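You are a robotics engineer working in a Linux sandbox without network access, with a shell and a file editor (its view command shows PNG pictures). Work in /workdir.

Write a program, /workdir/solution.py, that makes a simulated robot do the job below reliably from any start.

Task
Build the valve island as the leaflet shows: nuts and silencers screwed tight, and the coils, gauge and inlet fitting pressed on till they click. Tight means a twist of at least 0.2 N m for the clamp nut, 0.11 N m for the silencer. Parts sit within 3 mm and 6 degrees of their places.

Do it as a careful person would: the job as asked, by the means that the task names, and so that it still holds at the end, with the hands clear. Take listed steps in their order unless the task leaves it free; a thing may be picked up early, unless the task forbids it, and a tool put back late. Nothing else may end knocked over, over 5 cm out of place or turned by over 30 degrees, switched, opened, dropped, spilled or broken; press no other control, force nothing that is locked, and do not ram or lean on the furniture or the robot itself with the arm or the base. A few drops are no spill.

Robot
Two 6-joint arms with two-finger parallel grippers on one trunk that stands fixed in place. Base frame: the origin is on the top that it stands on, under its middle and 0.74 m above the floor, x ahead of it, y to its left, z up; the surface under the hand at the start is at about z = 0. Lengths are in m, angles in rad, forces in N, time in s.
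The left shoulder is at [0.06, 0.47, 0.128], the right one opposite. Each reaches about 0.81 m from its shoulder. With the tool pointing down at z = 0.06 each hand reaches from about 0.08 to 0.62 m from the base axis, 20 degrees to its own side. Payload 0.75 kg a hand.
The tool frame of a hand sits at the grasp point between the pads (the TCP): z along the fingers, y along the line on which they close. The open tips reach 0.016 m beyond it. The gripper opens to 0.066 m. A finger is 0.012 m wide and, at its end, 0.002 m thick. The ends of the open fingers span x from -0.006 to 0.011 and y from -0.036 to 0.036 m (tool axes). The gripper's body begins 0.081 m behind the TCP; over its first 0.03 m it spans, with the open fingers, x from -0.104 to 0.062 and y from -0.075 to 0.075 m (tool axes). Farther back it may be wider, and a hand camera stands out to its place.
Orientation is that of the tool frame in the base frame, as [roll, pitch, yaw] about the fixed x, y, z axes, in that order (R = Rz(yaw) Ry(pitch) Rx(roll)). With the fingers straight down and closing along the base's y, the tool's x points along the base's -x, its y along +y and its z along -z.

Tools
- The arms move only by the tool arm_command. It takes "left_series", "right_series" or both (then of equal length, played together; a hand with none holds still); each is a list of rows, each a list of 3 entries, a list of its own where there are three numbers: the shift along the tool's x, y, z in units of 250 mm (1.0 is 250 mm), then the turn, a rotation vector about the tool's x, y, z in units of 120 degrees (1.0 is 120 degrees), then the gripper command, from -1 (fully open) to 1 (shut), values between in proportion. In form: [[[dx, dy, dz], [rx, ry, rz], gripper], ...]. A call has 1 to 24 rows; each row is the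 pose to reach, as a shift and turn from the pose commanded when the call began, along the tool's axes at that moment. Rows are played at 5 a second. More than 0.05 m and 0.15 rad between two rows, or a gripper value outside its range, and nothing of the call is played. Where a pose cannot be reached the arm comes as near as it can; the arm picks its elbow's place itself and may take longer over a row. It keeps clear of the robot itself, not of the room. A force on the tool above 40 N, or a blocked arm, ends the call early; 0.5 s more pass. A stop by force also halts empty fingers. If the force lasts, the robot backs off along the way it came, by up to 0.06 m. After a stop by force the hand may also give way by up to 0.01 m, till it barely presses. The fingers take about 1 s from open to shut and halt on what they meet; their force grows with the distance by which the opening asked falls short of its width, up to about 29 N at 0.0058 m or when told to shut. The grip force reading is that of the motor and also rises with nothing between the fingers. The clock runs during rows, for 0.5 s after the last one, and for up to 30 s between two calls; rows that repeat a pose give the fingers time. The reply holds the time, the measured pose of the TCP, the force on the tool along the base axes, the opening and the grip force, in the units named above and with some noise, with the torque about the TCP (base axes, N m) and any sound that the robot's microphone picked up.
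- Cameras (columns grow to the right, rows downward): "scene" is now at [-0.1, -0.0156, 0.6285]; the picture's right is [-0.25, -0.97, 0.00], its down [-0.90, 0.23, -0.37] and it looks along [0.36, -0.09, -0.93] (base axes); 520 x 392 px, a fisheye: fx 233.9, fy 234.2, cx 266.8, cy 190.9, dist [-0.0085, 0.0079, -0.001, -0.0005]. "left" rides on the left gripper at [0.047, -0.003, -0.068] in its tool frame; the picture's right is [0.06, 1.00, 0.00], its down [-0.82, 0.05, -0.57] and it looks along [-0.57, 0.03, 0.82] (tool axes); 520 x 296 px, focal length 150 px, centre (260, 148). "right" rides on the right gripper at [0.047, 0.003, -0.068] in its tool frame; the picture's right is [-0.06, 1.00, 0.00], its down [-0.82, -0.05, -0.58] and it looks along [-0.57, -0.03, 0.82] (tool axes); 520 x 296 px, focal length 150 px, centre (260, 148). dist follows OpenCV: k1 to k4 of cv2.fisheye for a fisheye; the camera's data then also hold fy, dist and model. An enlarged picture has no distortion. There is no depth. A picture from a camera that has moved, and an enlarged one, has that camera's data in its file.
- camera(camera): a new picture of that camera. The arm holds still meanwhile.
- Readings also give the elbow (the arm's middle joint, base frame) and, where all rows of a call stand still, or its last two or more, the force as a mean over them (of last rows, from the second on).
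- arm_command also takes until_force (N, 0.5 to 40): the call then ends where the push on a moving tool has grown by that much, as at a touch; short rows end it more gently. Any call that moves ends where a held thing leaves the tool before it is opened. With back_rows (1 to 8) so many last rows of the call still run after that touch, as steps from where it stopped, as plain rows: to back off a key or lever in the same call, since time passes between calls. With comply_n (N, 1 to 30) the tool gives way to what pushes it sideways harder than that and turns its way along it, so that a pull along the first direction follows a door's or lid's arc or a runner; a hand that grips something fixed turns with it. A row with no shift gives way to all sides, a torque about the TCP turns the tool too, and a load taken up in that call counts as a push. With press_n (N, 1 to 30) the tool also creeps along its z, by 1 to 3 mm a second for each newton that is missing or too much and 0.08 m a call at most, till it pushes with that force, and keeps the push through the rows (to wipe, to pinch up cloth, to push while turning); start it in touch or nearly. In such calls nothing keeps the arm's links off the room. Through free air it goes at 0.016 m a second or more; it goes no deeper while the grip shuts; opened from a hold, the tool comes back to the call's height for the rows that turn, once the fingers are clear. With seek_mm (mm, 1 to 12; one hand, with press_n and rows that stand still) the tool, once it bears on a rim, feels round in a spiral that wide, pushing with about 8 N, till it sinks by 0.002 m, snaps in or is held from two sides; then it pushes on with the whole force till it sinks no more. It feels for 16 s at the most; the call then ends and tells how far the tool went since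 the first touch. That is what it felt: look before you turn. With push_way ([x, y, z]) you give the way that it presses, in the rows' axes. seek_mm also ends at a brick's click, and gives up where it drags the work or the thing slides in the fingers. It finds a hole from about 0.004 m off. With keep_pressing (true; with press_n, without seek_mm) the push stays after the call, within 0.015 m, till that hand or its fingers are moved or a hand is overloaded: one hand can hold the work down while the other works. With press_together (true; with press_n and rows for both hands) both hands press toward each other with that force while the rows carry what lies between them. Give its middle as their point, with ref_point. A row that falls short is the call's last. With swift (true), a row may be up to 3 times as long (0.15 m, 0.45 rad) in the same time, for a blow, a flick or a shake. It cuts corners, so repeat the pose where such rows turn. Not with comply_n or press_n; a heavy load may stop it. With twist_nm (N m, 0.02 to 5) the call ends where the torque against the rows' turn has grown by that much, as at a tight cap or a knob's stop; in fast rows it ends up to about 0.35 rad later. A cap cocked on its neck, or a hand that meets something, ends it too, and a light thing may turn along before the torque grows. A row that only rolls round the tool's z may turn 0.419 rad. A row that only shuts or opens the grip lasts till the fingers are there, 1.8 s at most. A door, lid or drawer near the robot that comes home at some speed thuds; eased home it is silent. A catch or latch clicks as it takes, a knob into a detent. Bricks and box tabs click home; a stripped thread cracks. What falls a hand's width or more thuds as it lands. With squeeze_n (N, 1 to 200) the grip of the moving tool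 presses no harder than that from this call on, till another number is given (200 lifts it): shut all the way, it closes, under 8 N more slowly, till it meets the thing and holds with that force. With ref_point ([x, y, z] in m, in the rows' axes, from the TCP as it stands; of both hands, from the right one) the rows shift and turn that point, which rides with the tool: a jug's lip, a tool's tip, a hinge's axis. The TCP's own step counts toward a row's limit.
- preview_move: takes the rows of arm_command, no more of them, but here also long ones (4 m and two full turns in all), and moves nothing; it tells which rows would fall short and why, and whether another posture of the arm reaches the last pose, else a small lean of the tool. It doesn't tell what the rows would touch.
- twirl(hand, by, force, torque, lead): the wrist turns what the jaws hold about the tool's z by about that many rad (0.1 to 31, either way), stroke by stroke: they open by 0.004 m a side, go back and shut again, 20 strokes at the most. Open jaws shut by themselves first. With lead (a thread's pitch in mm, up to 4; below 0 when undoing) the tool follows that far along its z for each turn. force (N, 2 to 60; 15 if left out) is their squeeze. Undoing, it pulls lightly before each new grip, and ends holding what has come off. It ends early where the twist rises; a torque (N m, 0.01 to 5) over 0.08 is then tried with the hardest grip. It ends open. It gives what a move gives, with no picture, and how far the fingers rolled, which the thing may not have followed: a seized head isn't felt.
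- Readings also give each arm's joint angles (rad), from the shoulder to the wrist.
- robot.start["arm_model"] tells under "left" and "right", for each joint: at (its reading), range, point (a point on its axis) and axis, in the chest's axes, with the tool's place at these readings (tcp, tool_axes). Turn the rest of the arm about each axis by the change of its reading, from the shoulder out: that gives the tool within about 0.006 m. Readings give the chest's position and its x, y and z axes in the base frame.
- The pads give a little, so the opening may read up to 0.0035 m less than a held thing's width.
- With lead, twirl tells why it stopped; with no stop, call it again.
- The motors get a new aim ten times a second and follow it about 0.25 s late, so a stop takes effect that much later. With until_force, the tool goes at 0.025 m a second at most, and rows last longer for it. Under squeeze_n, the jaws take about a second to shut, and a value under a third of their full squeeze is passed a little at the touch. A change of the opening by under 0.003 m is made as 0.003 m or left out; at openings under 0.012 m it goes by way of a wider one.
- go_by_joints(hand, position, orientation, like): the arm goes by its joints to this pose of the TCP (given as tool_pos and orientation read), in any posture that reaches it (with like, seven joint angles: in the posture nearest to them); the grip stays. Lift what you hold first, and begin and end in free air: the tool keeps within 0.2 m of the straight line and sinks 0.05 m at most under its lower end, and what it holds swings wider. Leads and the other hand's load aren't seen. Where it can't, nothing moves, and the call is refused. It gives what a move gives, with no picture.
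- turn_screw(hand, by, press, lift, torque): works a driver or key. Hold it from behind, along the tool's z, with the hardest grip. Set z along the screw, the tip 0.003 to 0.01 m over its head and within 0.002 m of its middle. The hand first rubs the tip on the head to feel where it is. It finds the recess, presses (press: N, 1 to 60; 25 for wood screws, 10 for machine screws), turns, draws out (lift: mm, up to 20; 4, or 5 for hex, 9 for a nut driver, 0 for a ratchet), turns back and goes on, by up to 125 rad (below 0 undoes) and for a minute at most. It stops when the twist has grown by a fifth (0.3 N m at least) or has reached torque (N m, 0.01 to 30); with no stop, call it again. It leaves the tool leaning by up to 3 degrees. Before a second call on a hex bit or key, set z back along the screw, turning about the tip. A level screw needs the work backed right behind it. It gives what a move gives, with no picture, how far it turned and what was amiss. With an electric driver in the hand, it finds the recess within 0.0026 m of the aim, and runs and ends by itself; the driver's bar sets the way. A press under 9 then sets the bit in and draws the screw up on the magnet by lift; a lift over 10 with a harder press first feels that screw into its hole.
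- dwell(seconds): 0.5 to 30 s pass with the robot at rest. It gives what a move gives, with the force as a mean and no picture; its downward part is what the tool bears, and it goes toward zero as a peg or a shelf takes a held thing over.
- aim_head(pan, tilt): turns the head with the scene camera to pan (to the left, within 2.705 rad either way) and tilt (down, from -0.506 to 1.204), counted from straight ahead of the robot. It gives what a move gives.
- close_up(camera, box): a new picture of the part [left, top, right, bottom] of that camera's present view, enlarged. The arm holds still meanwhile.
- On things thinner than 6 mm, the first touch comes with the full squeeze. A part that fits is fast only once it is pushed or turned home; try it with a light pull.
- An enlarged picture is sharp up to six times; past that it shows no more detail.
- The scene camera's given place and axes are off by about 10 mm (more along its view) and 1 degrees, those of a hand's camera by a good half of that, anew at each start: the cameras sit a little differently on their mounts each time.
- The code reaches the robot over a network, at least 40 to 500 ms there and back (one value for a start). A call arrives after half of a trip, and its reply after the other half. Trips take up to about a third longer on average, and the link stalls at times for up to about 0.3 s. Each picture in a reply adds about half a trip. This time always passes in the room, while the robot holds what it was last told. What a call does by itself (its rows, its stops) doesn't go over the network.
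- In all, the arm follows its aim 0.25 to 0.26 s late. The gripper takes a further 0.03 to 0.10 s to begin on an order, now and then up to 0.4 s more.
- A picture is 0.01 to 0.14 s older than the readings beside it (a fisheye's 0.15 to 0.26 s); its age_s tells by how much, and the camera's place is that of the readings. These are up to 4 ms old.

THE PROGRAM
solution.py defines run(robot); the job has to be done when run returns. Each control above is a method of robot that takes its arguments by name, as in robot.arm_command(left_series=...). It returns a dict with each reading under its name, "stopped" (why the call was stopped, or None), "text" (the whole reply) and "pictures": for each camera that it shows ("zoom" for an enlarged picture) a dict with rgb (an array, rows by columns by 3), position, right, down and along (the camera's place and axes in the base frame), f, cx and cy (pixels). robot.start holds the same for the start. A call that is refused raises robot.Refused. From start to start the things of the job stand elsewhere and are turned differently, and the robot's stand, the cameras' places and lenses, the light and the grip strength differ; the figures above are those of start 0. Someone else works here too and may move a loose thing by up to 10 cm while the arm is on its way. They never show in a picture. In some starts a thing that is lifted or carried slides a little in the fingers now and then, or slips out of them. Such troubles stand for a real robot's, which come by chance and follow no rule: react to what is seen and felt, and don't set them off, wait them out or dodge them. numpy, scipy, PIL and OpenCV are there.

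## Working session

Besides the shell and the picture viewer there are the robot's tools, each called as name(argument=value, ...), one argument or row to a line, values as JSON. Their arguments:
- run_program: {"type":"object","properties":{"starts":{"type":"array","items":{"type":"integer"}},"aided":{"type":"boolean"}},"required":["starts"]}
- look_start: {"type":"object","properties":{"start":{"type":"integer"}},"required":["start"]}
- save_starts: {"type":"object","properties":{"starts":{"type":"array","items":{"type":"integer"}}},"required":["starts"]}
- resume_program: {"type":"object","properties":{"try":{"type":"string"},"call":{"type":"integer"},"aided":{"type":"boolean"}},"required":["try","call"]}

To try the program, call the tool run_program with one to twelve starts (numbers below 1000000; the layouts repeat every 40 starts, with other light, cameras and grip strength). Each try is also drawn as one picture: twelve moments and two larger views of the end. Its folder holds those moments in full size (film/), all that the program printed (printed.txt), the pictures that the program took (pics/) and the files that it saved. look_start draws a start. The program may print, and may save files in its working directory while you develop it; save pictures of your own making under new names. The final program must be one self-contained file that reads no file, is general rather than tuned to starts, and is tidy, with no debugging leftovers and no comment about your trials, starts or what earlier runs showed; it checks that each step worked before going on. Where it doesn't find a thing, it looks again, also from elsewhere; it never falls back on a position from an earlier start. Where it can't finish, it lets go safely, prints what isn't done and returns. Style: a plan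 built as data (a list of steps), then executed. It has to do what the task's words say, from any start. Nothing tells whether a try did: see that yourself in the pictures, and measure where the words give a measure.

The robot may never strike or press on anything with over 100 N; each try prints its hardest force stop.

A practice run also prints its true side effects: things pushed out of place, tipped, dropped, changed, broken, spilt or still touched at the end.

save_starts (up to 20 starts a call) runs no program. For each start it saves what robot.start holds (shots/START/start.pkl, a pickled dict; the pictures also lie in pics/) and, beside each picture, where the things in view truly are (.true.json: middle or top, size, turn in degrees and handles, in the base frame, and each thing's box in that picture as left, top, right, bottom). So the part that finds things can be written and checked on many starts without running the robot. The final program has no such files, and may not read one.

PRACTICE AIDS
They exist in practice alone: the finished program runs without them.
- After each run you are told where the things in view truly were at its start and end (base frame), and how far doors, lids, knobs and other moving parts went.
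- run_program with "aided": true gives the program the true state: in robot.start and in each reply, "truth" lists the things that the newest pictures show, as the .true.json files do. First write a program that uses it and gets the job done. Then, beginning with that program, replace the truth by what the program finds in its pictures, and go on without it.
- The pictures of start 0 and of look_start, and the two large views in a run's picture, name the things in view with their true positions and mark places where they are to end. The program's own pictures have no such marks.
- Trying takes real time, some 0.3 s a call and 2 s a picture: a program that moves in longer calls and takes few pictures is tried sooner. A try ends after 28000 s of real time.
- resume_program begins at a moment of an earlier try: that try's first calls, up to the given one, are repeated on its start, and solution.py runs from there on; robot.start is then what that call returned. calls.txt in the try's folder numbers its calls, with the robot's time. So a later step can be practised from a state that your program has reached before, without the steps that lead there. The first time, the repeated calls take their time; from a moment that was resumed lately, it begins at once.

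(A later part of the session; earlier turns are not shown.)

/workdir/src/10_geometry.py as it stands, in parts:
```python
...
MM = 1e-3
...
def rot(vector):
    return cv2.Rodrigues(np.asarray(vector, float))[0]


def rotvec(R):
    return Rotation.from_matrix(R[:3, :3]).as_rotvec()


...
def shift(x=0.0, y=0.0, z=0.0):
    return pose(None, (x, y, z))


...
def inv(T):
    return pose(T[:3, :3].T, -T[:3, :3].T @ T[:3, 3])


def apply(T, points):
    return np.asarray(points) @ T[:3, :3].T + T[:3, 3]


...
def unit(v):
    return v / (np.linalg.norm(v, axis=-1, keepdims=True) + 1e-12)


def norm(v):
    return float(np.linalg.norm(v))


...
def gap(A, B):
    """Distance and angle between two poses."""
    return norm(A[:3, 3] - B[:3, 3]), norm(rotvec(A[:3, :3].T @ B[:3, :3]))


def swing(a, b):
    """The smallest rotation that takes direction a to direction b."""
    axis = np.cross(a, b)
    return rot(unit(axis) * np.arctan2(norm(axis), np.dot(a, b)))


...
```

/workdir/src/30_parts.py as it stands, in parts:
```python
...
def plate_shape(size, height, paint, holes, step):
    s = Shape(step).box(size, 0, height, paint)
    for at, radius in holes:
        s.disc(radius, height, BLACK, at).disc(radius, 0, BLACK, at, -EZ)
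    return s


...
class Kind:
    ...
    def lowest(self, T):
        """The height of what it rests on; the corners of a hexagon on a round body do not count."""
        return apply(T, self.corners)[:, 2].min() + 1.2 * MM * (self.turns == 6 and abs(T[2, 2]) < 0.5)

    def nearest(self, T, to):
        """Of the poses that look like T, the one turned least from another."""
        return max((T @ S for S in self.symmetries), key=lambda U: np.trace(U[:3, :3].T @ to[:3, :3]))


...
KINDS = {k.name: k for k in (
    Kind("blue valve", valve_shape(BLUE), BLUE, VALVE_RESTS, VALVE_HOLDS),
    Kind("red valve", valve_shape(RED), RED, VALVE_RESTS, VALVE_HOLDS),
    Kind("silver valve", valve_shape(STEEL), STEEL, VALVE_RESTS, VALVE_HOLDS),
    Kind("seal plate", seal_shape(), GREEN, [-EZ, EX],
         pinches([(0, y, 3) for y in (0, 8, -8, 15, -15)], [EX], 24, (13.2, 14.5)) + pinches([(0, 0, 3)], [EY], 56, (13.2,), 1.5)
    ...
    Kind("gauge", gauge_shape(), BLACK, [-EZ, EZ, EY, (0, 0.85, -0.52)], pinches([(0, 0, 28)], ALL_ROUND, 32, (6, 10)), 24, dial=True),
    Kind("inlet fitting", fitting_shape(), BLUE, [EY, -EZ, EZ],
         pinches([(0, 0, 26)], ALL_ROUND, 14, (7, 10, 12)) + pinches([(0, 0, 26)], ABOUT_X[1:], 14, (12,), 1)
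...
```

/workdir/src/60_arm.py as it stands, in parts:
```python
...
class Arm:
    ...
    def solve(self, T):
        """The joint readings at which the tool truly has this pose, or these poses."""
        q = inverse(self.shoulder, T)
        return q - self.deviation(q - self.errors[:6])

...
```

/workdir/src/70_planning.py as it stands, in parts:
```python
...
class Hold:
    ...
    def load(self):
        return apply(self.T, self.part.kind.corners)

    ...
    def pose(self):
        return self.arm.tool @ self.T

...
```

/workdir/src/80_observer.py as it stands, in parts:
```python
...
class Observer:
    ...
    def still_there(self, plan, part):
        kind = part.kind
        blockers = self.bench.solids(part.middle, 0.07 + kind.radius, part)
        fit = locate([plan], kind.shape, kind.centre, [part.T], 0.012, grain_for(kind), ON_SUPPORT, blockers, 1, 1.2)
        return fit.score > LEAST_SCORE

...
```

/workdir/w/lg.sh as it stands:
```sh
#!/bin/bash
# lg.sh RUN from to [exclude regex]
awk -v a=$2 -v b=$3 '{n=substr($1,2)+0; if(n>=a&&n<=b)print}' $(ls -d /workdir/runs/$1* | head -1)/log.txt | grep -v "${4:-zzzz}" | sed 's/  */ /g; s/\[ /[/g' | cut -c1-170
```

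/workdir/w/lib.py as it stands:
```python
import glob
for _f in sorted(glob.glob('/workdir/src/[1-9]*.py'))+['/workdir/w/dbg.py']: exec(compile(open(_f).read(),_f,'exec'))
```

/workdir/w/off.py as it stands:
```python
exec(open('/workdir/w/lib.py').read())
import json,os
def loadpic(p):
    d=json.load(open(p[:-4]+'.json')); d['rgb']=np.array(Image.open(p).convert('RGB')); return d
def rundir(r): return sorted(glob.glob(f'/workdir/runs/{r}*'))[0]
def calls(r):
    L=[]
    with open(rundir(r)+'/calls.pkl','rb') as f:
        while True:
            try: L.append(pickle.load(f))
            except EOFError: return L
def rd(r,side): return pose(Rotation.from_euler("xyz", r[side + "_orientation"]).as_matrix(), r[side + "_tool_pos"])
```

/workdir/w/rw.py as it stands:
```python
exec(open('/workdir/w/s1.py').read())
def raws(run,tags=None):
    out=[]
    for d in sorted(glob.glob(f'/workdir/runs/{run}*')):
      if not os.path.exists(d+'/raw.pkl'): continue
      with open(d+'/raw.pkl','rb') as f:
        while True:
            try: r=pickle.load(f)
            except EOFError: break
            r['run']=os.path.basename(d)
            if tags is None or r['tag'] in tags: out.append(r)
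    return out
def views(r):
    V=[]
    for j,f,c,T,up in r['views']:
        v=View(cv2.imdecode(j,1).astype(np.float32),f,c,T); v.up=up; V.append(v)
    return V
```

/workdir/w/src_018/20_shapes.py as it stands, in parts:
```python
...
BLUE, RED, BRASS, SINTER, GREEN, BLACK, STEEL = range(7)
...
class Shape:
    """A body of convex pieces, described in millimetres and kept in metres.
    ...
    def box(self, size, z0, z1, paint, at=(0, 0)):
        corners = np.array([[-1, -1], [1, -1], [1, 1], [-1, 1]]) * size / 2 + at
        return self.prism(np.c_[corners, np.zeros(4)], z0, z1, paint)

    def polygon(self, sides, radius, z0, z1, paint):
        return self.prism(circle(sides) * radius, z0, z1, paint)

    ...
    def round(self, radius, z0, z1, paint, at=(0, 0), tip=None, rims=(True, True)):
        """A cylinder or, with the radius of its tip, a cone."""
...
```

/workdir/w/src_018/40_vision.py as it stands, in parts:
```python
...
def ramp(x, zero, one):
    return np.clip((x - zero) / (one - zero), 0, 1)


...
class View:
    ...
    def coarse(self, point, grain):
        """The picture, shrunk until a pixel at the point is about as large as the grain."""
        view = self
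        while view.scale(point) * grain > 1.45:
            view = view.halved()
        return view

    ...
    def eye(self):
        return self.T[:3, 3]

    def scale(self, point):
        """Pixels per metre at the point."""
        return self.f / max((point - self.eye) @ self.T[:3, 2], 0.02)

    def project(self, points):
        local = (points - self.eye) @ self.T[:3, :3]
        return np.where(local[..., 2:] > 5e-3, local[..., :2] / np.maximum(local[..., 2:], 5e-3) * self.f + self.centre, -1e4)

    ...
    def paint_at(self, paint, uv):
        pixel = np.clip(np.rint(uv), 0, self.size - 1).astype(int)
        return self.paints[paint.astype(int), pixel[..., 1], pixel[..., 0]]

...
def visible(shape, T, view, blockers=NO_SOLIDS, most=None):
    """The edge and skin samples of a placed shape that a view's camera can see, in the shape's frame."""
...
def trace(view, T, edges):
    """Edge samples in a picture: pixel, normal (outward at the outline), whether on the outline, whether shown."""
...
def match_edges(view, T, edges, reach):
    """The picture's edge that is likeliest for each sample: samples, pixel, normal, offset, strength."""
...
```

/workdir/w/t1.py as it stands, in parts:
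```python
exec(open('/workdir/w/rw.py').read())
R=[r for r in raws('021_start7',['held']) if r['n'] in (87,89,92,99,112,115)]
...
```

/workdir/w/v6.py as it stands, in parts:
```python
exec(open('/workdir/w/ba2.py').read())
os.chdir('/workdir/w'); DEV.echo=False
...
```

View /workdir/w/c.png

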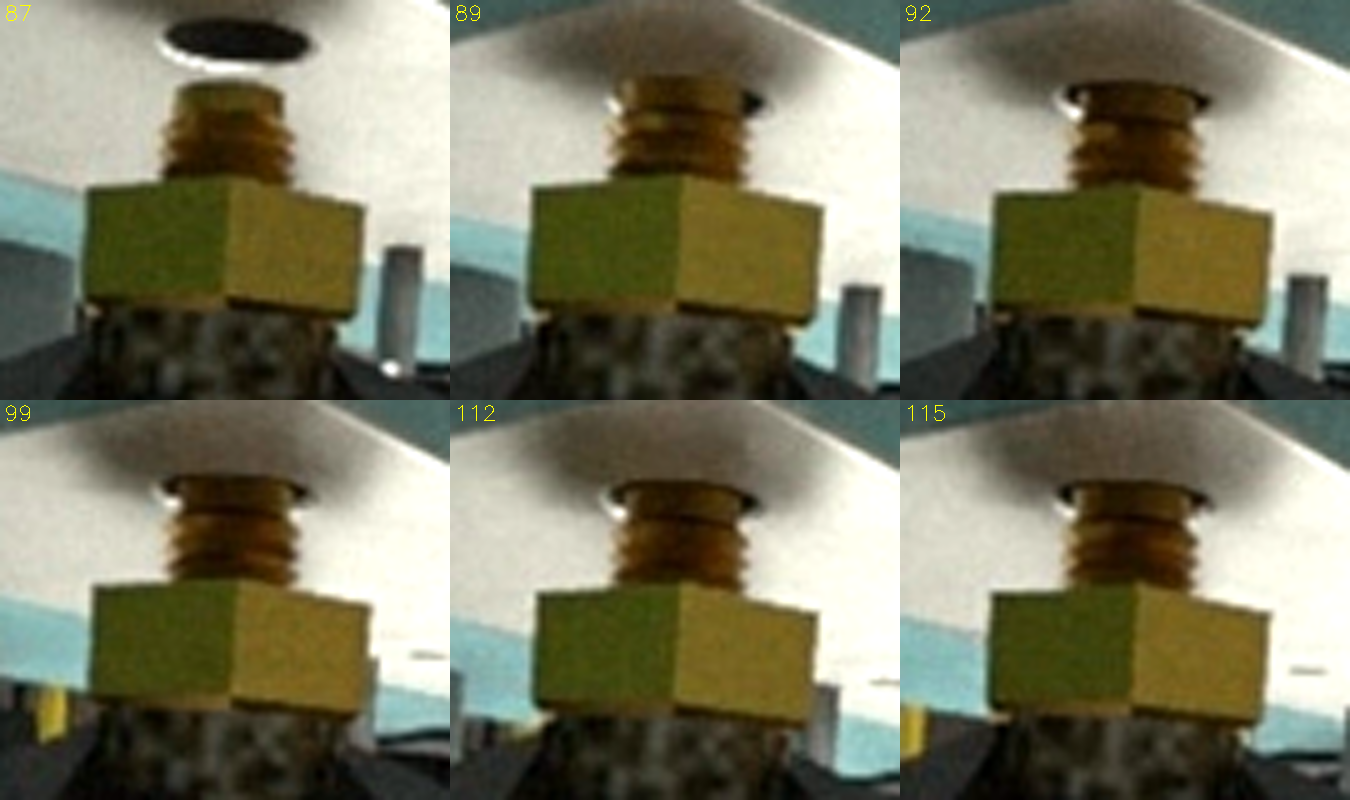

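```bash
cd /workdir; for s in 0 22 29; do echo == $s; w/lg.sh 021_start$s 39 200 "saved|survey|island|back|turned" | grep -E "off|lowered|FELT|RESULT|hop|since|SETB" | sed 's/> arm_command.*touch://; s/cost.*slant/slant/; s/checked.*->//' | cut -c1-100 | head -32; done
```

```text
== 0
[39 101s] hop silencer right slant 120.0  [110.35 -108.25 9.53 -79.17 -81.56 109.35]
[42 124s] hop silencer right slant 120.0  [110.35 -108.25 9.53 -80.13 -81.13 109.96]
[50 142s] lowered to -2.5 [0.9 -1.38 -1.96 0.17 0.67 -0.43] [1.9, 3.2, 8.9]
[51 143s] lowered to -2.5 [0.88 -1.27 -1.93 0.13 0.62 -0.34] [-0.9, -1.3, 9.7]
[52 144s] lowered to -2.5 [0.93 -1.34 -1.87 0. 0.62 -0.35] [-0.9, -1.6, 9.9]
[54 148s] hop silencer right slant 45.0  [323.33 -18.34 24.09 -0. -0. -90.31]
[56 155s] hop silencer right slant 45.0  [323.33 -18.34 24.09 -0. -0. -90.31]
[64 174s] off [-1.13 0.76 28.8 0.56 0.08 -0. ]
[70 183s] off [-0.07 0.27 11.44 1.1 -0.59 -0. ]
[75 192s] lowered to 3.0 [1. 1.05 11.78 0.56 -0.5 0.27] [-3.7, -5.4, 15.2]
[76 192s] off [0.03 0.34 11.62 1.3 -0.78 0. ]
[77 210s]  [0.0, -0.0008, -0.0009]
[78 212s] FELT [1.16 1.62 10.86 1.52 -0.54 4.79]
[79 212s] off [-0.19 0.69 7.85 0.52 -0.4 0. ]
[81 214s] off [0.23 -1.79 26.23 0.82 -0.74 0. ]
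[87 224s] off [-0.06 0.47 11.37 1.17 -0.69 0. ]
[91 231s] lowered to 3.0 [-0.07 0.84 11.49 0.54 -0.11 0.34] [-0.9, 1.1, 12.9]
[92 231s] off [-0.46 0.66 10.98 1.37 -0.56 0. ]
[93 249s]  [-0.0003, -0.0007, -0.0001]
[94 250s] FELT [0.87 1.37 11.48 1.87 -0.59 4.11]
[95 250s] off [-0. 0.33 10.91 1.22 -0.34 -0. ]
[97 253s] off [-0.87 -0.81 23.61 0.07 -0.5 0. ]
[99 256s] off [0.51 1.1 4.76 2.85 -2.97 0. ]
[105 268s] lowered to 3.0 [-1.31 -1.04 6.6 0.04 0.55 0.04] [0.8, 2.2, 1.1]
[106 268s] off [-0.42 0.23 9.68 0.82 -0.12 -0. ]
[107 286s]  [-0.0008, -0.0006, -0.0002]
[108 287s] FELT [-0.37 0.76 8.44 2.21 0.44 5.66]
[109 287s] off [-0.57 0.37 9.37 1.47 0.31 -0. ]
[111 290s] SETBACK the silencer does not go in
[112 293s] hop silencer right slant 36.96  [323.33 -18.34 24.09 0. 0. 89.69]
[115 304s] off [0.6 1.82 29.78 0.08 -0.86 0. ]
[121 313s] off [1.13 -1.34 14.03 -1.27 -0.27 0. ]
== 22
[39 99s] hop silencer right slant 105.0  [138.25 59.65 9.53 -92.96 3.12 -43.78]
[42 124s] hop silencer right slant 120.0  [138.25 59.65 9.53 -93.8 -2.6 -49.15]
[50 144s] lowered to -2.5 [3.43 -3.02 -0.44 0.27 0.19 0.22] [-0.5, -3.1, 5.9]
[51 145s] lowered to -2.5 [2.83 -3.3 -0.04 0.36 0.48 0.37] [0.3, -6.6, 4.3]
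[52 147s] lowered to -2.5 [2.28 -3.65 0.77 0.3 0.58 0.56] [-0.8, -7.3, 4.1]
[54 150s] hop silencer left slant 45.0  [320.03 136.64 23.74 0. 0. 89.58]
[60 166s] hop silencer left slant 45.0  [320.03 136.64 23.74 0. 0. -75.42]
[64 175s] SETBACK the fingers did not get down beside the silencer
[65 178s] hop silencer left slant 60.0  [320.03 136.64 23.74 -0. -0. -90.42]
[68 184s] hop silencer left slant 60.0  [320.03 136.64 23.74 -0. -0. -90.42]
[77 203s] SETBACK the manifold is not seen well enough
[78 206s] hop silencer left slant 61.11  [320.03 136.64 23.74 -0. -0. -135.42]
[80 211s] off [-6.2 -0.86 26.33 -0.03 0.92 0. ]
[85 218s] off [0.35 0.96 9.35 -0.27 -0.98 0. ]
[89 225s] lowered to 3.0 [-0.56 0.94 5.76 0.52 -0.07 0. ] [-2.1, 1.7, 7.1]
[90 225s] off [-0.34 1.16 7.01 0.5 -0.47 -0. ]
[91 243s]  [0.0001, -0.0007, -0.0009]
[92 244s] FELT [-0.25 1.63 6.14 1.62 0.64 6.29]
[93 244s] off [-1.06 1.17 6.58 0.37 0.04 0. ]
[95 247s] off [-2.15 -0.55 26.7 2.35 3.38 -0. ]
[97 250s] off [-1.54 -0.06 5.28 -4.62 -6.24 0. ]
[100 256s] lowered to 3.0 [-0.74 0.32 3.85 0.2 0.07 0.11] [0.6, -0.1, 4.0]
[101 256s] off [-2.15 2.75 7.25 6.33 4.59 -0. ]
[102 274s]  [0.0024, 0.0005, -0.0022]
[103 276s] FELT [-4.11 5.59 4.98 8.38 5.43 -1.7 ]
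[105 279s] off [1.88 -5.57 22.91 -8.26 -6.62 0. ]
[109 287s] off [0.42 -1.07 12.06 -1.04 0.18 0. ]
[111 291s] lowered to 3.0 [-0.25 -0.06 8.11 0.07 0.07 0.05] [-4.7, 6.2, 19.8]
[112 291s] off [-1.66 0.2 12.23 7.01 8.71 -0. ]
[113 302s]  [-0.0036, -0.0083, 0.007]
[114 304s] FELT [5.18 4.74 19.05 9.04 9.87 2.48]
[116 307s] SETBACK the silencer does not go in
== 29
[39 95s] hop silencer right slant 45.0  [270.62 87.2 23.85 0. 0. -0.18]
[42 118s] hop silencer right slant 45.0  [270.62 87.2 23.85 0. 0. -0.18]
[47 127s] SETBACK the fingers did not close on the silencer
[48 129s] hop silencer right slant 60.0  [270.62 87.2 23.85 0. 0. 29.82]
[50 134s] SETBACK the silencer is not where it was
[62 142s] hop silencer right slant 45.0  [270.62 87.2 23.85 0. 0. 44.82]
[65 153s] hop silencer right slant 45.0  [270.62 87.2 23.85 0. 0. 59.82]
[74 171s] hop silencer right slant 50.42  [270.62 87.2 23.85 0. 0. 59.82]
[77 175s] off [0.33 3.05 30.91 1.35 -0.25 -0. ]
[83 184s] off [1.11 -0.57 10.27 -0.12 -0.71 -0. ]
[88 191s] lowered to 3.0 [1.53 -0.88 10.31 0.38 -0.45 -0.22] [-2.1, -3.4, 7.4]
[89 191s] off [1.18 -0.75 10.33 -0.2 -0.74 0. ]
[90 208s]  [-0.0002, 0.0001, -0.0007]
[91 209s] FELT [1.62 -0.62 9.74 0.33 -0.66 -1.76]
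[92 209s] off [0.93 -0.67 10.48 0.04 -0.37 0. ]
[94 211s] off [1.02 -0.72 10.79 0.26 -0.53 0. ]
[99 218s] off [1.01 -0.59 10.88 0.33 -0.32 0. ]
[104 225s] lowered to 3.0 [1.03 -0.62 10.78 0.72 -0.05 -0.42] [2.6, -1.1, 9.4]
[105 225s] off [1.02 -0.7 10.88 0.43 -0.39 -0. ]
[106 242s]  [0.0, 0.0, -0.0006]
[107 244s] FELT [1.74 -0.44 10.54 1.36 -1.43 -0. ]
[108 244s] off [1.2 -0.66 11. 0.42 -0.53 -0. ]
[110 246s] off [1.04 -0.49 11. 0.56 -0.72 0. ]
[115 253s] off [0.78 -0.53 10.36 -0.17 -0.08 0. ]
[120 261s] lowered to 3.0 [1. -0.61 10.29 0.49 0.15 -0.41] [3.4, 1.8, 7.8]
[121 261s] off [0.82 -0.52 10.82 0.37 -0.1 -0. ]
[122 278s]  [-0.0001, 0.0001, -0.001]
[123 279s] FELT [1.27 0.01 9.59 1.21 -0.43 -0.96]
[124 279s] off [1.04 -0.57 10.53 0.08 -0.44 -0. ]
[126 281s] SETBACK the silencer does not go in
[127 283s] hop silencer right slant 47.52  [270.62 87.2 23.85 0. 0. -30.18]
[128 287s] SETBACK the right arm was stopped: stopped in row 6 (right hand): the held thing left the
```

```bash
cd /workdir; ls -la runs/*/raw.pkl; python3 - <<'E'
import json,glob,collections
seen={}
for f in sorted(glob.glob('/workdir/shots/*/pics/*.true.json'))+sorted(glob.glob('/workdir/shots/*/*.true.json')):
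    d=json.load(open(f)); L=d if isinstance(d,list) else d.get('things',d)
    for t in L:
        k=t.get('name') or t.get('what')
        seen.setdefault(k,t)
for k,t in seen.items(): print(k,json.dumps(t)[:260])
E
cat w/s1.py | head -30
```

```text
-rw-r--r-- 1 agent agent   820171 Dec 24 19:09 runs/020_start1/raw.pkl
-rw-r--r-- 1 agent agent  6389346 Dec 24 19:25 runs/021_start0/raw.pkl
-rw-r--r-- 1 agent agent  2837693 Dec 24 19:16 runs/021_start2/raw.pkl
-rw-r--r-- 1 agent agent  3650542 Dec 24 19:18 runs/021_start22/raw.pkl
-rw-r--r-- 1 agent agent  7686133 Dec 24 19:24 runs/021_start29/raw.pkl
-rw-r--r-- 1 agent agent 10443951 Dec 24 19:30 runs/021_start3/raw.pkl
-rw-r--r-- 1 agent agent  4565135 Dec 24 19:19 runs/021_start7/raw.pkl
clamp bar {"name": "clamp bar", "centre": [0.174, -0.081, 0.005], "size": [0.208, 0.018, 0.01], "yaw": 59.0, "tilt": 0, "foot_top_z": [0.0, 0.01]}
seal plate {"name": "seal plate", "centre": [0.28, 0.237, 0.017], "size": [0.024, 0.056, 0.006], "yaw": -90.0, "tilt": 0, "foot_top_z": [0.014, 0.02], "box": [359, 5, 393, 52]}
blue valve {"name": "blue valve", "centre": [0.127, 0.08, 0.028], "size": [0.024, 0.058, 0.055], "yaw": 42.0, "tilt": 0, "foot_top_z": [0.0, 0.055]}
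red valve {"name": "red valve", "centre": [0.377, 0.105, 0.028], "size": [0.024, 0.058, 0.055], "yaw": -5.0, "tilt": 0, "foot_top_z": [0.0, 0.055], "box": [269, 85, 302, 104]}
silver valve {"name": "silver valve", "centre": [0.632, 0.045, 0.028], "size": [0.024, 0.058, 0.055], "yaw": 22.0, "tilt": 0, "foot_top_z": [0.0, 0.055], "box": [247, 174, 268, 194]}
solenoid coil {"name": "solenoid coil", "centre": [0.448, 0.06, 0.013], "size": [0.023, 0.023, 0.026], "yaw": 142.0, "tilt": 0, "foot_top_z": [0.0, 0.026], "box": [255, 119, 269, 136]}
clamp nut {"name": "clamp nut", "centre": [0.441, -0.138, 0.008], "size": [0.026, 0.026, 0.015], "yaw": 73.0, "tilt": 0, "foot_top_z": [0.0, 0.015], "box": [167, 119, 181, 131]}
silencer {"name": "silencer", "centre": [0.24, -0.4, 0.009], "size": [0.022, 0.019, 0.047], "yaw": 142.0, "tilt": 91, "foot_top_z": [-0.001, 0.019]}
exec(open('/workdir/w/off.py').read())
DEV.echo=True
class R: start={'pictures':{}}
def mk(run,st):
    d=pickle.load(open(st,'rb')); r=R(); C=calls(run); r.start={}
    for c in C[:12]: r.start.update(c[2])
    r.start['pictures']={}
    return DEV.load(r,st)
def pics(run):
    C=[c for c in calls(run)]; fs=sorted(glob.glob(rundir(run)+'/pics/*.png')); out=[]; n=0; last={}
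    P=[(i,c) for i,c in enumerate(C) if c[0] in('close_up','camera')]
    for i,c in P:
        p=list(c[2]['pictures'].values())[0]
        for f in fs:
            j=json.load(open(f[:-4]+'.json'))
            if np.allclose(j['position'],p['position'],atol=2e-4) and abs(j['f']-p['f'])<.2 and abs(j['cx']-p['cx'])<.2:
                q=dict(p); q['rgb']=np.array(Image.open(f).convert('RGB')); rd={}
                for cc in C[:i+1]: rd.update(cc[2])
                out.append((i+1,c[1]['camera'],q,rd)); break
    return out
def view_of(w,side,p,rd):
    arm=w.arms[side=='right']; w.link.readings.update(rd); arm.read=camera_pose(p)@inv(arm.stated_mount)
    return arm,View.of(p,w.link.gains[side],arm.tool@arm.mount())
```

```bash
cd /workdir; export OMP_NUM_THREADS=1 OPENBLAS_NUM_THREADS=1; cat w/off.py | head -20; cat > w/ba2.py <<'E'
exec(open('/workdir/w/rw.py').read())
_spread=Shape.spread
class RP: counts=None; i=0; mode=None
def spread(self,length,least=1):
    if RP.mode=='replay':
        n=RP.counts[RP.i]; RP.i+=1; return (np.arange(n)[:,None]+.5)/n
    r=_spread(self,length,least)
    if RP.mode=='record': RP.counts.append(len(r))
    return r
Shape.spread=spread
def family(build,p):
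    RP.mode='record'; RP.counts=[]; s=build(p); alts=[]
    for k in p:
        RP.mode='replay'; RP.i=0; alts.append(build({**p,k:p[k]+0.02}))
    RP.mode=None; return s,alts
def allrows(s,eye):
    e=s.edge; r=s.rod; P=[e[:,:3]]
    height=((eye-r[:,:3])*r[:,3:6]).sum(1,keepdims=True); across=eye-r[:,:3]-height*r[:,3:6]
    cos=(r[:,6:7]+r[:,7:8]*height)/(np.linalg.norm(across,axis=1,keepdims=True)+1e-9); across=unit(across)
    for side in(-1,1):
        out=cos*across+side*np.sqrt(np.clip(1-cos**2,0,1))*np.cross(r[:,3:6],across); P.append(r[:,:3]+out*r[:,6:7])
    return np.vstack(P)
def system(V,s,alts,T,blockers,pivot,reach):
    """per-view normal equations over [pose(6), dims, bias px]"""
    edges,_=visible(s,T,V[0],blockers); eye=apply(inv(T),V[0].eye); A=allrows(s,eye)
    idx=cKDTree(A).query(edges[:,:3])[1]; edges=np.c_[edges,idx]
    D=np.stack([(allrows(a,eye)-A)/0.02 for a in alts],-1)   # m per mm
    mid=apply(T,pivot); m=len(alts)+1; H=np.zeros((6+m,6+m)); g=np.zeros(6+m); res=[]
    for v in V:
        v=v.coarse(mid,reach*MM/3.5); sc=v.scale(mid)*MM; width=max(1.5,reach*sc); noise=np.hypot(.4,.12*sc)
        used,target,normal,_,strength=match_edges(v,T,edges,width)
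        if len(used)<5: continue
        pts=apply(T,used[:,:3]); local=(pts-v.eye)@v.T[:3,:3]; depth=np.maximum(local[:,2:],5e-3)
        err=((v.project(pts)-target)*normal).sum(1)
        way=np.c_[normal,-(normal*local[:,:2]).sum(1)/depth[:,0]]*v.f/depth@v.T[:3,:3].T
        Jd=np.einsum('ni,nim->nm',way@T[:3,:3],D[used[:,11].astype(int)])
        border=np.abs(used[:,6:9]).sum(1)>0
        J=np.c_[way,np.cross(pts-mid,way),Jd,border*1.0]; err=err+border*BIAS[0]
        w=strength*used[:,9]/6/noise**2/(1+(err/max(1.5*noise,.4*width))**2)**2
        H+=J.T*w@J; g+=J.T@(w*err); res.append(np.c_[used[:,11],err/sc,strength])
    return H,g,res
BIAS=[0.0]
def adjust(build,p,items,iters=(2,1.5,1.2,.9,.7,.6,.6),sd=1.0,bias_sd=1e-3,fixed=(),out=True):
    """items: dicts V,T,blockers,pivot,prior(T)->(info 6x6, stray 6)"""
    p=dict(p); p0=dict(p); keys=list(p); m=len(keys)+1; BIAS[0]=0
    for reach in iters:
        s,alts=family(build,p); S=np.diag([1/(1e-3 if k in fixed else sd)**2 for k in keys]+[1/bias_sd**2]); b=S@np.r_[[p[k]-p0[k] for k in keys],BIAS[0]]; back=[]
        for it in items:
            H,g,it['res']=system(it['V'],s,alts,it['T'],it['blockers'],it['pivot'],reach)
            K,stray=it['prior'](it['T'],s); it['stray']=stray
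            Hpp=H[:6,:6]+K; gp=g[:6]+K@stray; X=np.linalg.solve(Hpp,np.c_[H[:6,6:],gp])
            S+=H[6:,6:]-H[6:,:6]@X[:,:-1]; b+=g[6:]-H[6:,:6]@X[:,-1]; back.append(X)
        d=-np.linalg.solve(S,b)
        for k,x in zip(keys,d): p[k]+=x
        BIAS[0]+=d[-1]
        for it,X in zip(items,back):
            st=-(X[:,-1]+X[:,:-1]@d); mid=apply(it['T'],it['pivot']); it['T']=shift(*(mid+st[:3]))@pose(rot(st[3:]))@shift(*-mid)@it['T']
    sdv=np.sqrt(np.diag(np.linalg.inv(S)))
    if out: print(len(items),'views;',' '.join(f'{k} {p0[k]:g}->{p[k]:.2f}({e:.2f})' for k,e in zip(keys,sdv)),'bias',round(BIAS[0],2))
    return p
def prior_about(E,sp,pivot,rolls=False):
    def f(T,s):
        K=np.diag(1/np.asarray(sp,float)**2)
        if rolls:
            a=np.eye(3)-np.outer(T[:3,2],T[:3,2]); K[3:,3:]=a@K[3:,3:]@a+20*np.eye(3)
            return K,np.r_[apply(T,pivot)-apply(E,pivot),rotvec(swing(E[:3,2],T[:3,2]))]
        return K,np.r_[apply(T,pivot)-apply(E,pivot),rotvec(T[:3,:3]@E[:3,:3].T)]
    return f
def items_for(name,runs,least=.7,held=True):
    kind=KINDS[name]; out=[]
    for run in runs:
        R=raws(run); 
        for i,r in enumerate(R):
            if r.get('kind')!=name or r['tag']=='result' or r['score']<least: continue
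            T=r['T']; it=dict(V=views(r),T=T,blockers=r['blockers'].astype(float),pivot=kind.centre,n=r['n'],run=r['run'],tag=r['tag'])
            if r['tag']=='held':
                if not held: continue
                it['prior']=prior_about(T,[.01,.002,.01,.05,.2,.2],kind.centre,kind.shape.rolls)
            elif i+1<len(R) and R[i+1]['tag']=='result':
                seat=R[i-1]['T']@R[i+1]['seat']; E=kind.nearest(seat,T) if not kind.shape.rolls else seat
                if gap(E@shift(*kind.centre),T@shift(*kind.centre))[0]>.006: continue
                it['tag']='result'; it['prior']=prior_about(E,[.0007,.0007,.0004,.01,.01,1],kind.centre,kind.shape.rolls)
            else:
                low=kind.lowest(T); floor=min((0,.014,.018),key=lambda z:abs(z-low)) if name in('seal plate','gauge','inlet fitting') else 0
                if abs(low-floor)>.007: continue
                E=shift(z=floor-low)@T; it['prior']=prior_about(E,[.05,.05,.0018,.02,.02,1],kind.centre,kind.shape.rolls)
            out.append(it)
    return out
def report(items):
    for tag in('part','result','held'):
        z=np.array([it['stray'][:3] for it in items if it['tag']==tag])/MM
        if len(z): print('  ',tag,len(z),'mean',z.mean(0),'sd',z.std(0))
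E
cat > w/t2.py <<'E'
exec(open('/workdir/w/ba2.py').read())
def sil(p): return (Shape(1.8,rolls=True).round(p['rt'],0,p['zt'],BRASS,rims=(True,False)).round(p['rth'],p['zt']+.5,p['h0'],BRASS,rims=(False,False)).polygon(6,p['R'],p['h0'],p['h1'],BRASS)
   .round(p['r'],p['h1'],p['zc'],SINTER,rims=(False,False)).round(p['r'],p['zc'],p['top'],SINTER,tip=p['rtop'],rims=(False,True)))
I=items_for('silencer',['02'],.66)
p=adjust(sil,dict(rt=3.75,zt=2.8,rth=4.6,h0=8,h1=16,R=11,r=9,zc=44,top=47,rtop=6.7),I,fixed=('zt',)); report(I)
p=adjust(sil,p,I,bias_sd=1,fixed=('zt',)); report(I)
E
time python3 w/t2.py
```

```text
exec(open('/workdir/w/lib.py').read())
import json,os
def loadpic(p):
    d=json.load(open(p[:-4]+'.json')); d['rgb']=np.array(Image.open(p).convert('RGB')); return d
def rundir(r): return sorted(glob.glob(f'/workdir/runs/{r}*'))[0]
def calls(r):
    L=[]
    with open(rundir(r)+'/calls.pkl','rb') as f:
        while True:
            try: L.append(pickle.load(f))
            except EOFError: return L
def rd(r,side): return pose(Rotation.from_euler("xyz", r[side + "_orientation"]).as_matrix(), r[side + "_tool_pos"])
168 views; rt 3.75->3.89(0.03) zt 2.8->2.80(0.00) rth 4.6->4.48(0.04) h0 8->8.01(0.04) h1 16->15.88(0.05) R 11->10.91(0.02) r 9->8.87(0.02) zc 44->44.09(0.14) top 47->47.16(0.10) rtop 6.7->6.85(0.02) bias -0.0
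   part 31 mean [ 0.01 -0.05 -0.6 ] sd [0.16 0.28 0.96]
   result 5 mean [ 0.2  -0.09  0.17] sd [0.31 0.52 0.07]
   held 132 mean [-0.01  0.   -0.14] sd [0.45 0.13 0.64]
168 views; rt 3.89218->4.02(0.04) zt 2.8->2.80(0.00) rth 4.48478->4.60(0.04) h0 8.01024->8.01(0.04) h1 15.8751->16.01(0.06) R 10.908->11.05(0.03) r 8.86819->9.01(0.03) zc 44.0933->44.16(0.14) top 47.1588->47.36(0.10) rtop 6.84753->7.01(0.02) bias -0.43
   part 31 mean [-0.03 -0.07 -0.59] sd [0.24 0.34 0.93]
   result 5 mean [ 0.09 -0.13  0.16] sd [0.39 0.42 0.1 ]
   held 132 mean [-0.03 -0.01 -0.06] sd [0.74 0.18 0.99]
real	0m24.269s
user	0m21.186s
sys	0m2.889s
```

```bash
cd /workdir; export OMP_NUM_THREADS=1 OPENBLAS_NUM_THREADS=1; cp -r src w/src_021; cat > w/me.py <<'E'
GAMMA=[1.0]
def lin(view):
    if ('lin',GAMMA[0]) not in view.cache: view.cache['lin',GAMMA[0]]=cv2.GaussianBlur(((view.rgb+6)/100)**GAMMA[0]*100,(0,0),0.7)
    return view.cache['lin',GAMMA[0]]
def match_edges(view, T, edges, reach):
    uv, normal, border, shown = trace(view, T, edges)
    edges, uv, normal, border = edges[shown], uv[shown], normal[shown], border[shown]
    if not len(edges):
        return edges, uv, normal, np.zeros(0), np.zeros(0)
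    steps = np.arange(-np.ceil(reach) - 1, np.ceil(reach) + 1.1, 0.5)
    grid, along = uv[:, None] + normal[:, None] * steps[:, None], normal[:, None, ::-1] * (1, -1)
    lines = [cv2.remap(lin(view), (grid + k * along).astype(np.float32), None, cv2.INTER_LINEAR,
                       borderMode=cv2.BORDER_REPLICATE) for k in (-1.2, 0, 1.2)]
    profile = np.nan_to_num(sum(lines) / 3,nan=6)
    slope = np.linalg.norm(profile[:, 2:] - profile[:, :-2], axis=2)
    askew = np.linalg.norm(np.nan_to_num(lines[2] - lines[0]), axis=2)[:, 2:-2] / 2.4
    before, here, after = slope[:, :-2], slope[:, 1:-1], slope[:, 2:]
    g=GAMMA[0]; contrast=here*0.8/g*(profile[:,2:-2].mean(2)/100)**(0.5/g-1)
    strength = ramp(contrast, 3, 13) * ramp(askew / (here + 1e-6), 0.9, 0.4) * (here >= after) * (here > before)
    paint = edges[:, 10:11]
    inner, outer = (view.paint_at(paint, grid[:, 2:-2] + k * normal[:, None]) for k in (-1.8, 1.8))
    speckled = (paint == SINTER) * 0.4
    merit = strength * (1 + contrast / 120) * np.where(border[:, None], 0.6 - speckled + (0.4 + speckled) * (inner - outer).clip(-0.5), 1)
    best = (merit * np.exp(-0.5 * (steps[2:-2] / (0.7 * reach)) ** 2)).argmax(1)
    pick = np.arange(len(best)), best
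    offset = steps[2:-2][best] + (0.25 * (before - after) / np.minimum(before - 2 * here + after, -1e-6))[pick].clip(-0.3, 0.3)
    return edges, uv + normal * offset[:, None], normal, offset, strength[pick] * (merit[pick] > 0)
E
cat > w/t2.py <<'E'
exec(open('/workdir/w/ba2.py').read()); exec(open('/workdir/w/me.py').read())
def sil(p): return (Shape(1.8,rolls=True).round(p['rt'],0,p['zt'],BRASS,rims=(True,False)).round(p['rth'],p['zt']+.5,p['h0'],BRASS,rims=(False,False)).polygon(6,p['R'],p['h0'],p['h1'],BRASS)
   .round(p['r'],p['h1'],p['zc'],SINTER,rims=(False,False)).round(p['r'],p['zc'],p['top'],SINTER,tip=p['rtop'],rims=(False,True)))
def valve(paint): return lambda p: (Shape(2.5).box((p['w'],p['l']),p['z0'],p['h'],paint).round(p['r'],32,p['zc'],BRASS,(0,p['y']),rims=(True,False)).round(p['r'],p['zc'],p['top'],BRASS,(0,p['y']),tip=p['rt'],rims=(False,True)))
def seal(p): return plate_shape((p['w'],p['l']),p['h'],GREEN,[((0,y),p['r1']) for y in(-p['y1'],0,p['y1'])]+[((0,y),p['r2']) for y in(-p['y2'],p['y2'])],2.2)
g=GAMMA[0]=float(sys.argv[1]); print('gamma',g)
I=items_for('silencer',['02'],.68)
p=adjust(sil,dict(rt=4,zt=2.8,rth=4.6,h0=8,h1=16,R=11,r=9,zc=44,top=47,rtop=7),I,bias_sd=1,fixed=('zt',)); report(I)
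I=items_for('blue valve',['02'],.75)
p=adjust(valve(BLUE),dict(w=24,l=58,z0=0,h=32,r=4.5,y=15,zc=53.5,top=55,rt=3),I,bias_sd=1,fixed=('z0',)); report(I)
I=items_for('seal plate',['02'],.8)[::2]
p=adjust(seal,dict(w=24,l=56,h=6,y1=10,r1=2.65,y2=21,r2=3.3),I,bias_sd=1); report(I)
E
(python3 w/t2.py 0.5; python3 w/t2.py 2.2) > w/o1.txt & (python3 w/t2.py 1; python3 w/t2.py 1.5) > w/o2.txt; wait; cat w/o1.txt w/o2.txt | grep -v held
```

```text
gamma 0.5
129 views; rt 4->3.98(0.04) zt 2.8->2.80(0.00) rth 4.6->4.54(0.05) h0 8->8.00(0.04) h1 16->15.93(0.06) R 11->11.00(0.04) r 9->8.97(0.03) zc 44->44.06(0.15) top 47->47.27(0.11) rtop 7->6.98(0.03) bias -0.23
   part 31 mean [-0.01 -0.06 -0.73] sd [0.24 0.33 0.94]
   result 5 mean [ 0.22 -0.07  0.21] sd [0.29 0.55 0.11]
21 views; w 24->23.53(0.09) l 58->56.66(0.16) z0 0->-0.00(0.00) h 32->33.14(0.20) r 4.5->4.35(0.04) y 15->14.78(0.08) zc 53.5->54.55(0.29) top 55->56.21(0.22) rt 3->3.00(0.03) bias -0.17
   part 5 mean [-0.07  0.19  0.24] sd [0.18 0.39 1.99]
   result 4 mean [-0.05 -0.15 -0.01] sd [0.35 0.34 0.49]
38 views; w 24->24.03(0.07) l 56->56.06(0.11) h 6->5.75(0.16) y1 10->10.00(0.03) r1 2.65->2.66(0.01) y2 21->21.01(0.04) r2 3.3->3.36(0.02) bias -0.08
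   part 10 mean [-0.02  0.   -0.08] sd [0.03 0.01 1.13]
   result 6 mean [-0.05  0.05  0.01] sd [0.32 0.21 0.11]
gamma 2.2
129 views; rt 4->4.02(0.04) zt 2.8->2.80(0.00) rth 4.6->4.73(0.05) h0 8->8.01(0.04) h1 16->15.91(0.06) R 11->11.05(0.04) r 9->8.95(0.03) zc 44->44.09(0.15) top 47->47.20(0.11) rtop 7->6.96(0.03) bias -0.14
   part 31 mean [-0.02 -0.02 -0.63] sd [0.21 0.31 0.99]
   result 5 mean [ 0.18 -0.13  0.18] sd [0.25 0.53 0.09]
21 views; w 24->23.45(0.08) l 58->56.77(0.15) z0 0->-0.00(0.00) h 32->31.77(0.11) r 4.5->4.43(0.04) y 15->15.03(0.06) zc 53.5->53.21(0.22) top 55->54.92(0.11) rt 3->2.96(0.04) bias 0.13
   part 5 mean [-0.11  0.19 -0.95] sd [0.1  0.2  1.48]
   result 4 mean [-0.01 -0.24  0.12] sd [0.29 0.36 0.15]
38 views; w 24->23.91(0.07) l 56->56.00(0.11) h 6->5.80(0.16) y1 10->10.01(0.03) r1 2.65->2.73(0.01) y2 21->21.02(0.04) r2 3.3->3.41(0.01) bias 0.17
   part 10 mean [ 0.02  0.01 -0.38] sd [0.04 0.03 1.19]
   result 6 mean [-0.07  0.05  0.03] sd [0.32 0.2  0.15]
gamma 1.0
129 views; rt 4->3.99(0.04) zt 2.8->2.80(0.00) rth 4.6->4.62(0.05) h0 8->8.01(0.04) h1 16->15.94(0.06) R 11->11.03(0.04) r 9->8.96(0.03) zc 44->44.09(0.15) top 47->47.26(0.11) rtop 7->6.97(0.03) bias -0.2
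   part 31 mean [-0.02 -0.04 -0.69] sd [0.23 0.32 0.97]
   result 5 mean [ 0.21 -0.07  0.2 ] sd [0.29 0.56 0.11]
21 views; w 24->23.47(0.08) l 58->56.92(0.15) z0 0->-0.00(0.00) h 32->31.90(0.11) r 4.5->4.37(0.04) y 15->14.99(0.06) zc 53.5->53.32(0.22) top 55->54.94(0.12) rt 3->2.97(0.03) bias 0.05
   part 5 mean [-0.03  0.09  0.22] sd [0.08 0.19 2.07]
   result 4 mean [ 0.06 -0.2   0.11] sd [0.36 0.33 0.19]
38 views; w 24->23.99(0.07) l 56->56.04(0.11) h 6->5.77(0.16) y1 10->10.01(0.03) r1 2.65->2.68(0.01) y2 21->21.01(0.04) r2 3.3->3.38(0.01) bias 0.01
   part 10 mean [-0.    0.   -0.19] sd [0.02 0.02 1.15]
   result 6 mean [-0.05  0.05  0.02] sd [0.32 0.21 0.13]
gamma 1.5
129 views; rt 4->3.99(0.04) zt 2.8->2.80(0.00) rth 4.6->4.67(0.05) h0 8->8.00(0.04) h1 16->15.92(0.06) R 11->11.03(0.04) r 9->8.94(0.03) zc 44->44.06(0.15) top 47->47.20(0.11) rtop 7->6.96(0.03) bias -0.14
   part 31 mean [-0.02 -0.02 -0.64] sd [0.21 0.34 0.97]
   result 5 mean [ 0.19 -0.11  0.18] sd [0.27 0.53 0.09]
21 views; w 24->23.46(0.08) l 58->56.78(0.15) z0 0->-0.00(0.00) h 32->31.81(0.11) r 4.5->4.40(0.04) y 15->14.98(0.06) zc 53.5->53.22(0.22) top 55->54.90(0.11) rt 3->2.96(0.03) bias 0.1
   part 5 mean [-0.06  0.09 -0.18] sd [0.08 0.22 1.53]
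   result 4 mean [ 0.01 -0.22  0.14] sd [0.31 0.35 0.12]
38 views; w 24->23.96(0.07) l 56->56.03(0.11) h 6->5.80(0.16) y1 10->10.01(0.03) r1 2.65->2.70(0.01) y2 21->21.02(0.04) r2 3.3->3.39(0.01) bias 0.08
   part 10 mean [ 0.01  0.01 -0.29] sd [0.03 0.02 1.18]
   result 6 mean [-0.06  0.06  0.03] sd [0.32 0.2  0.15]
```

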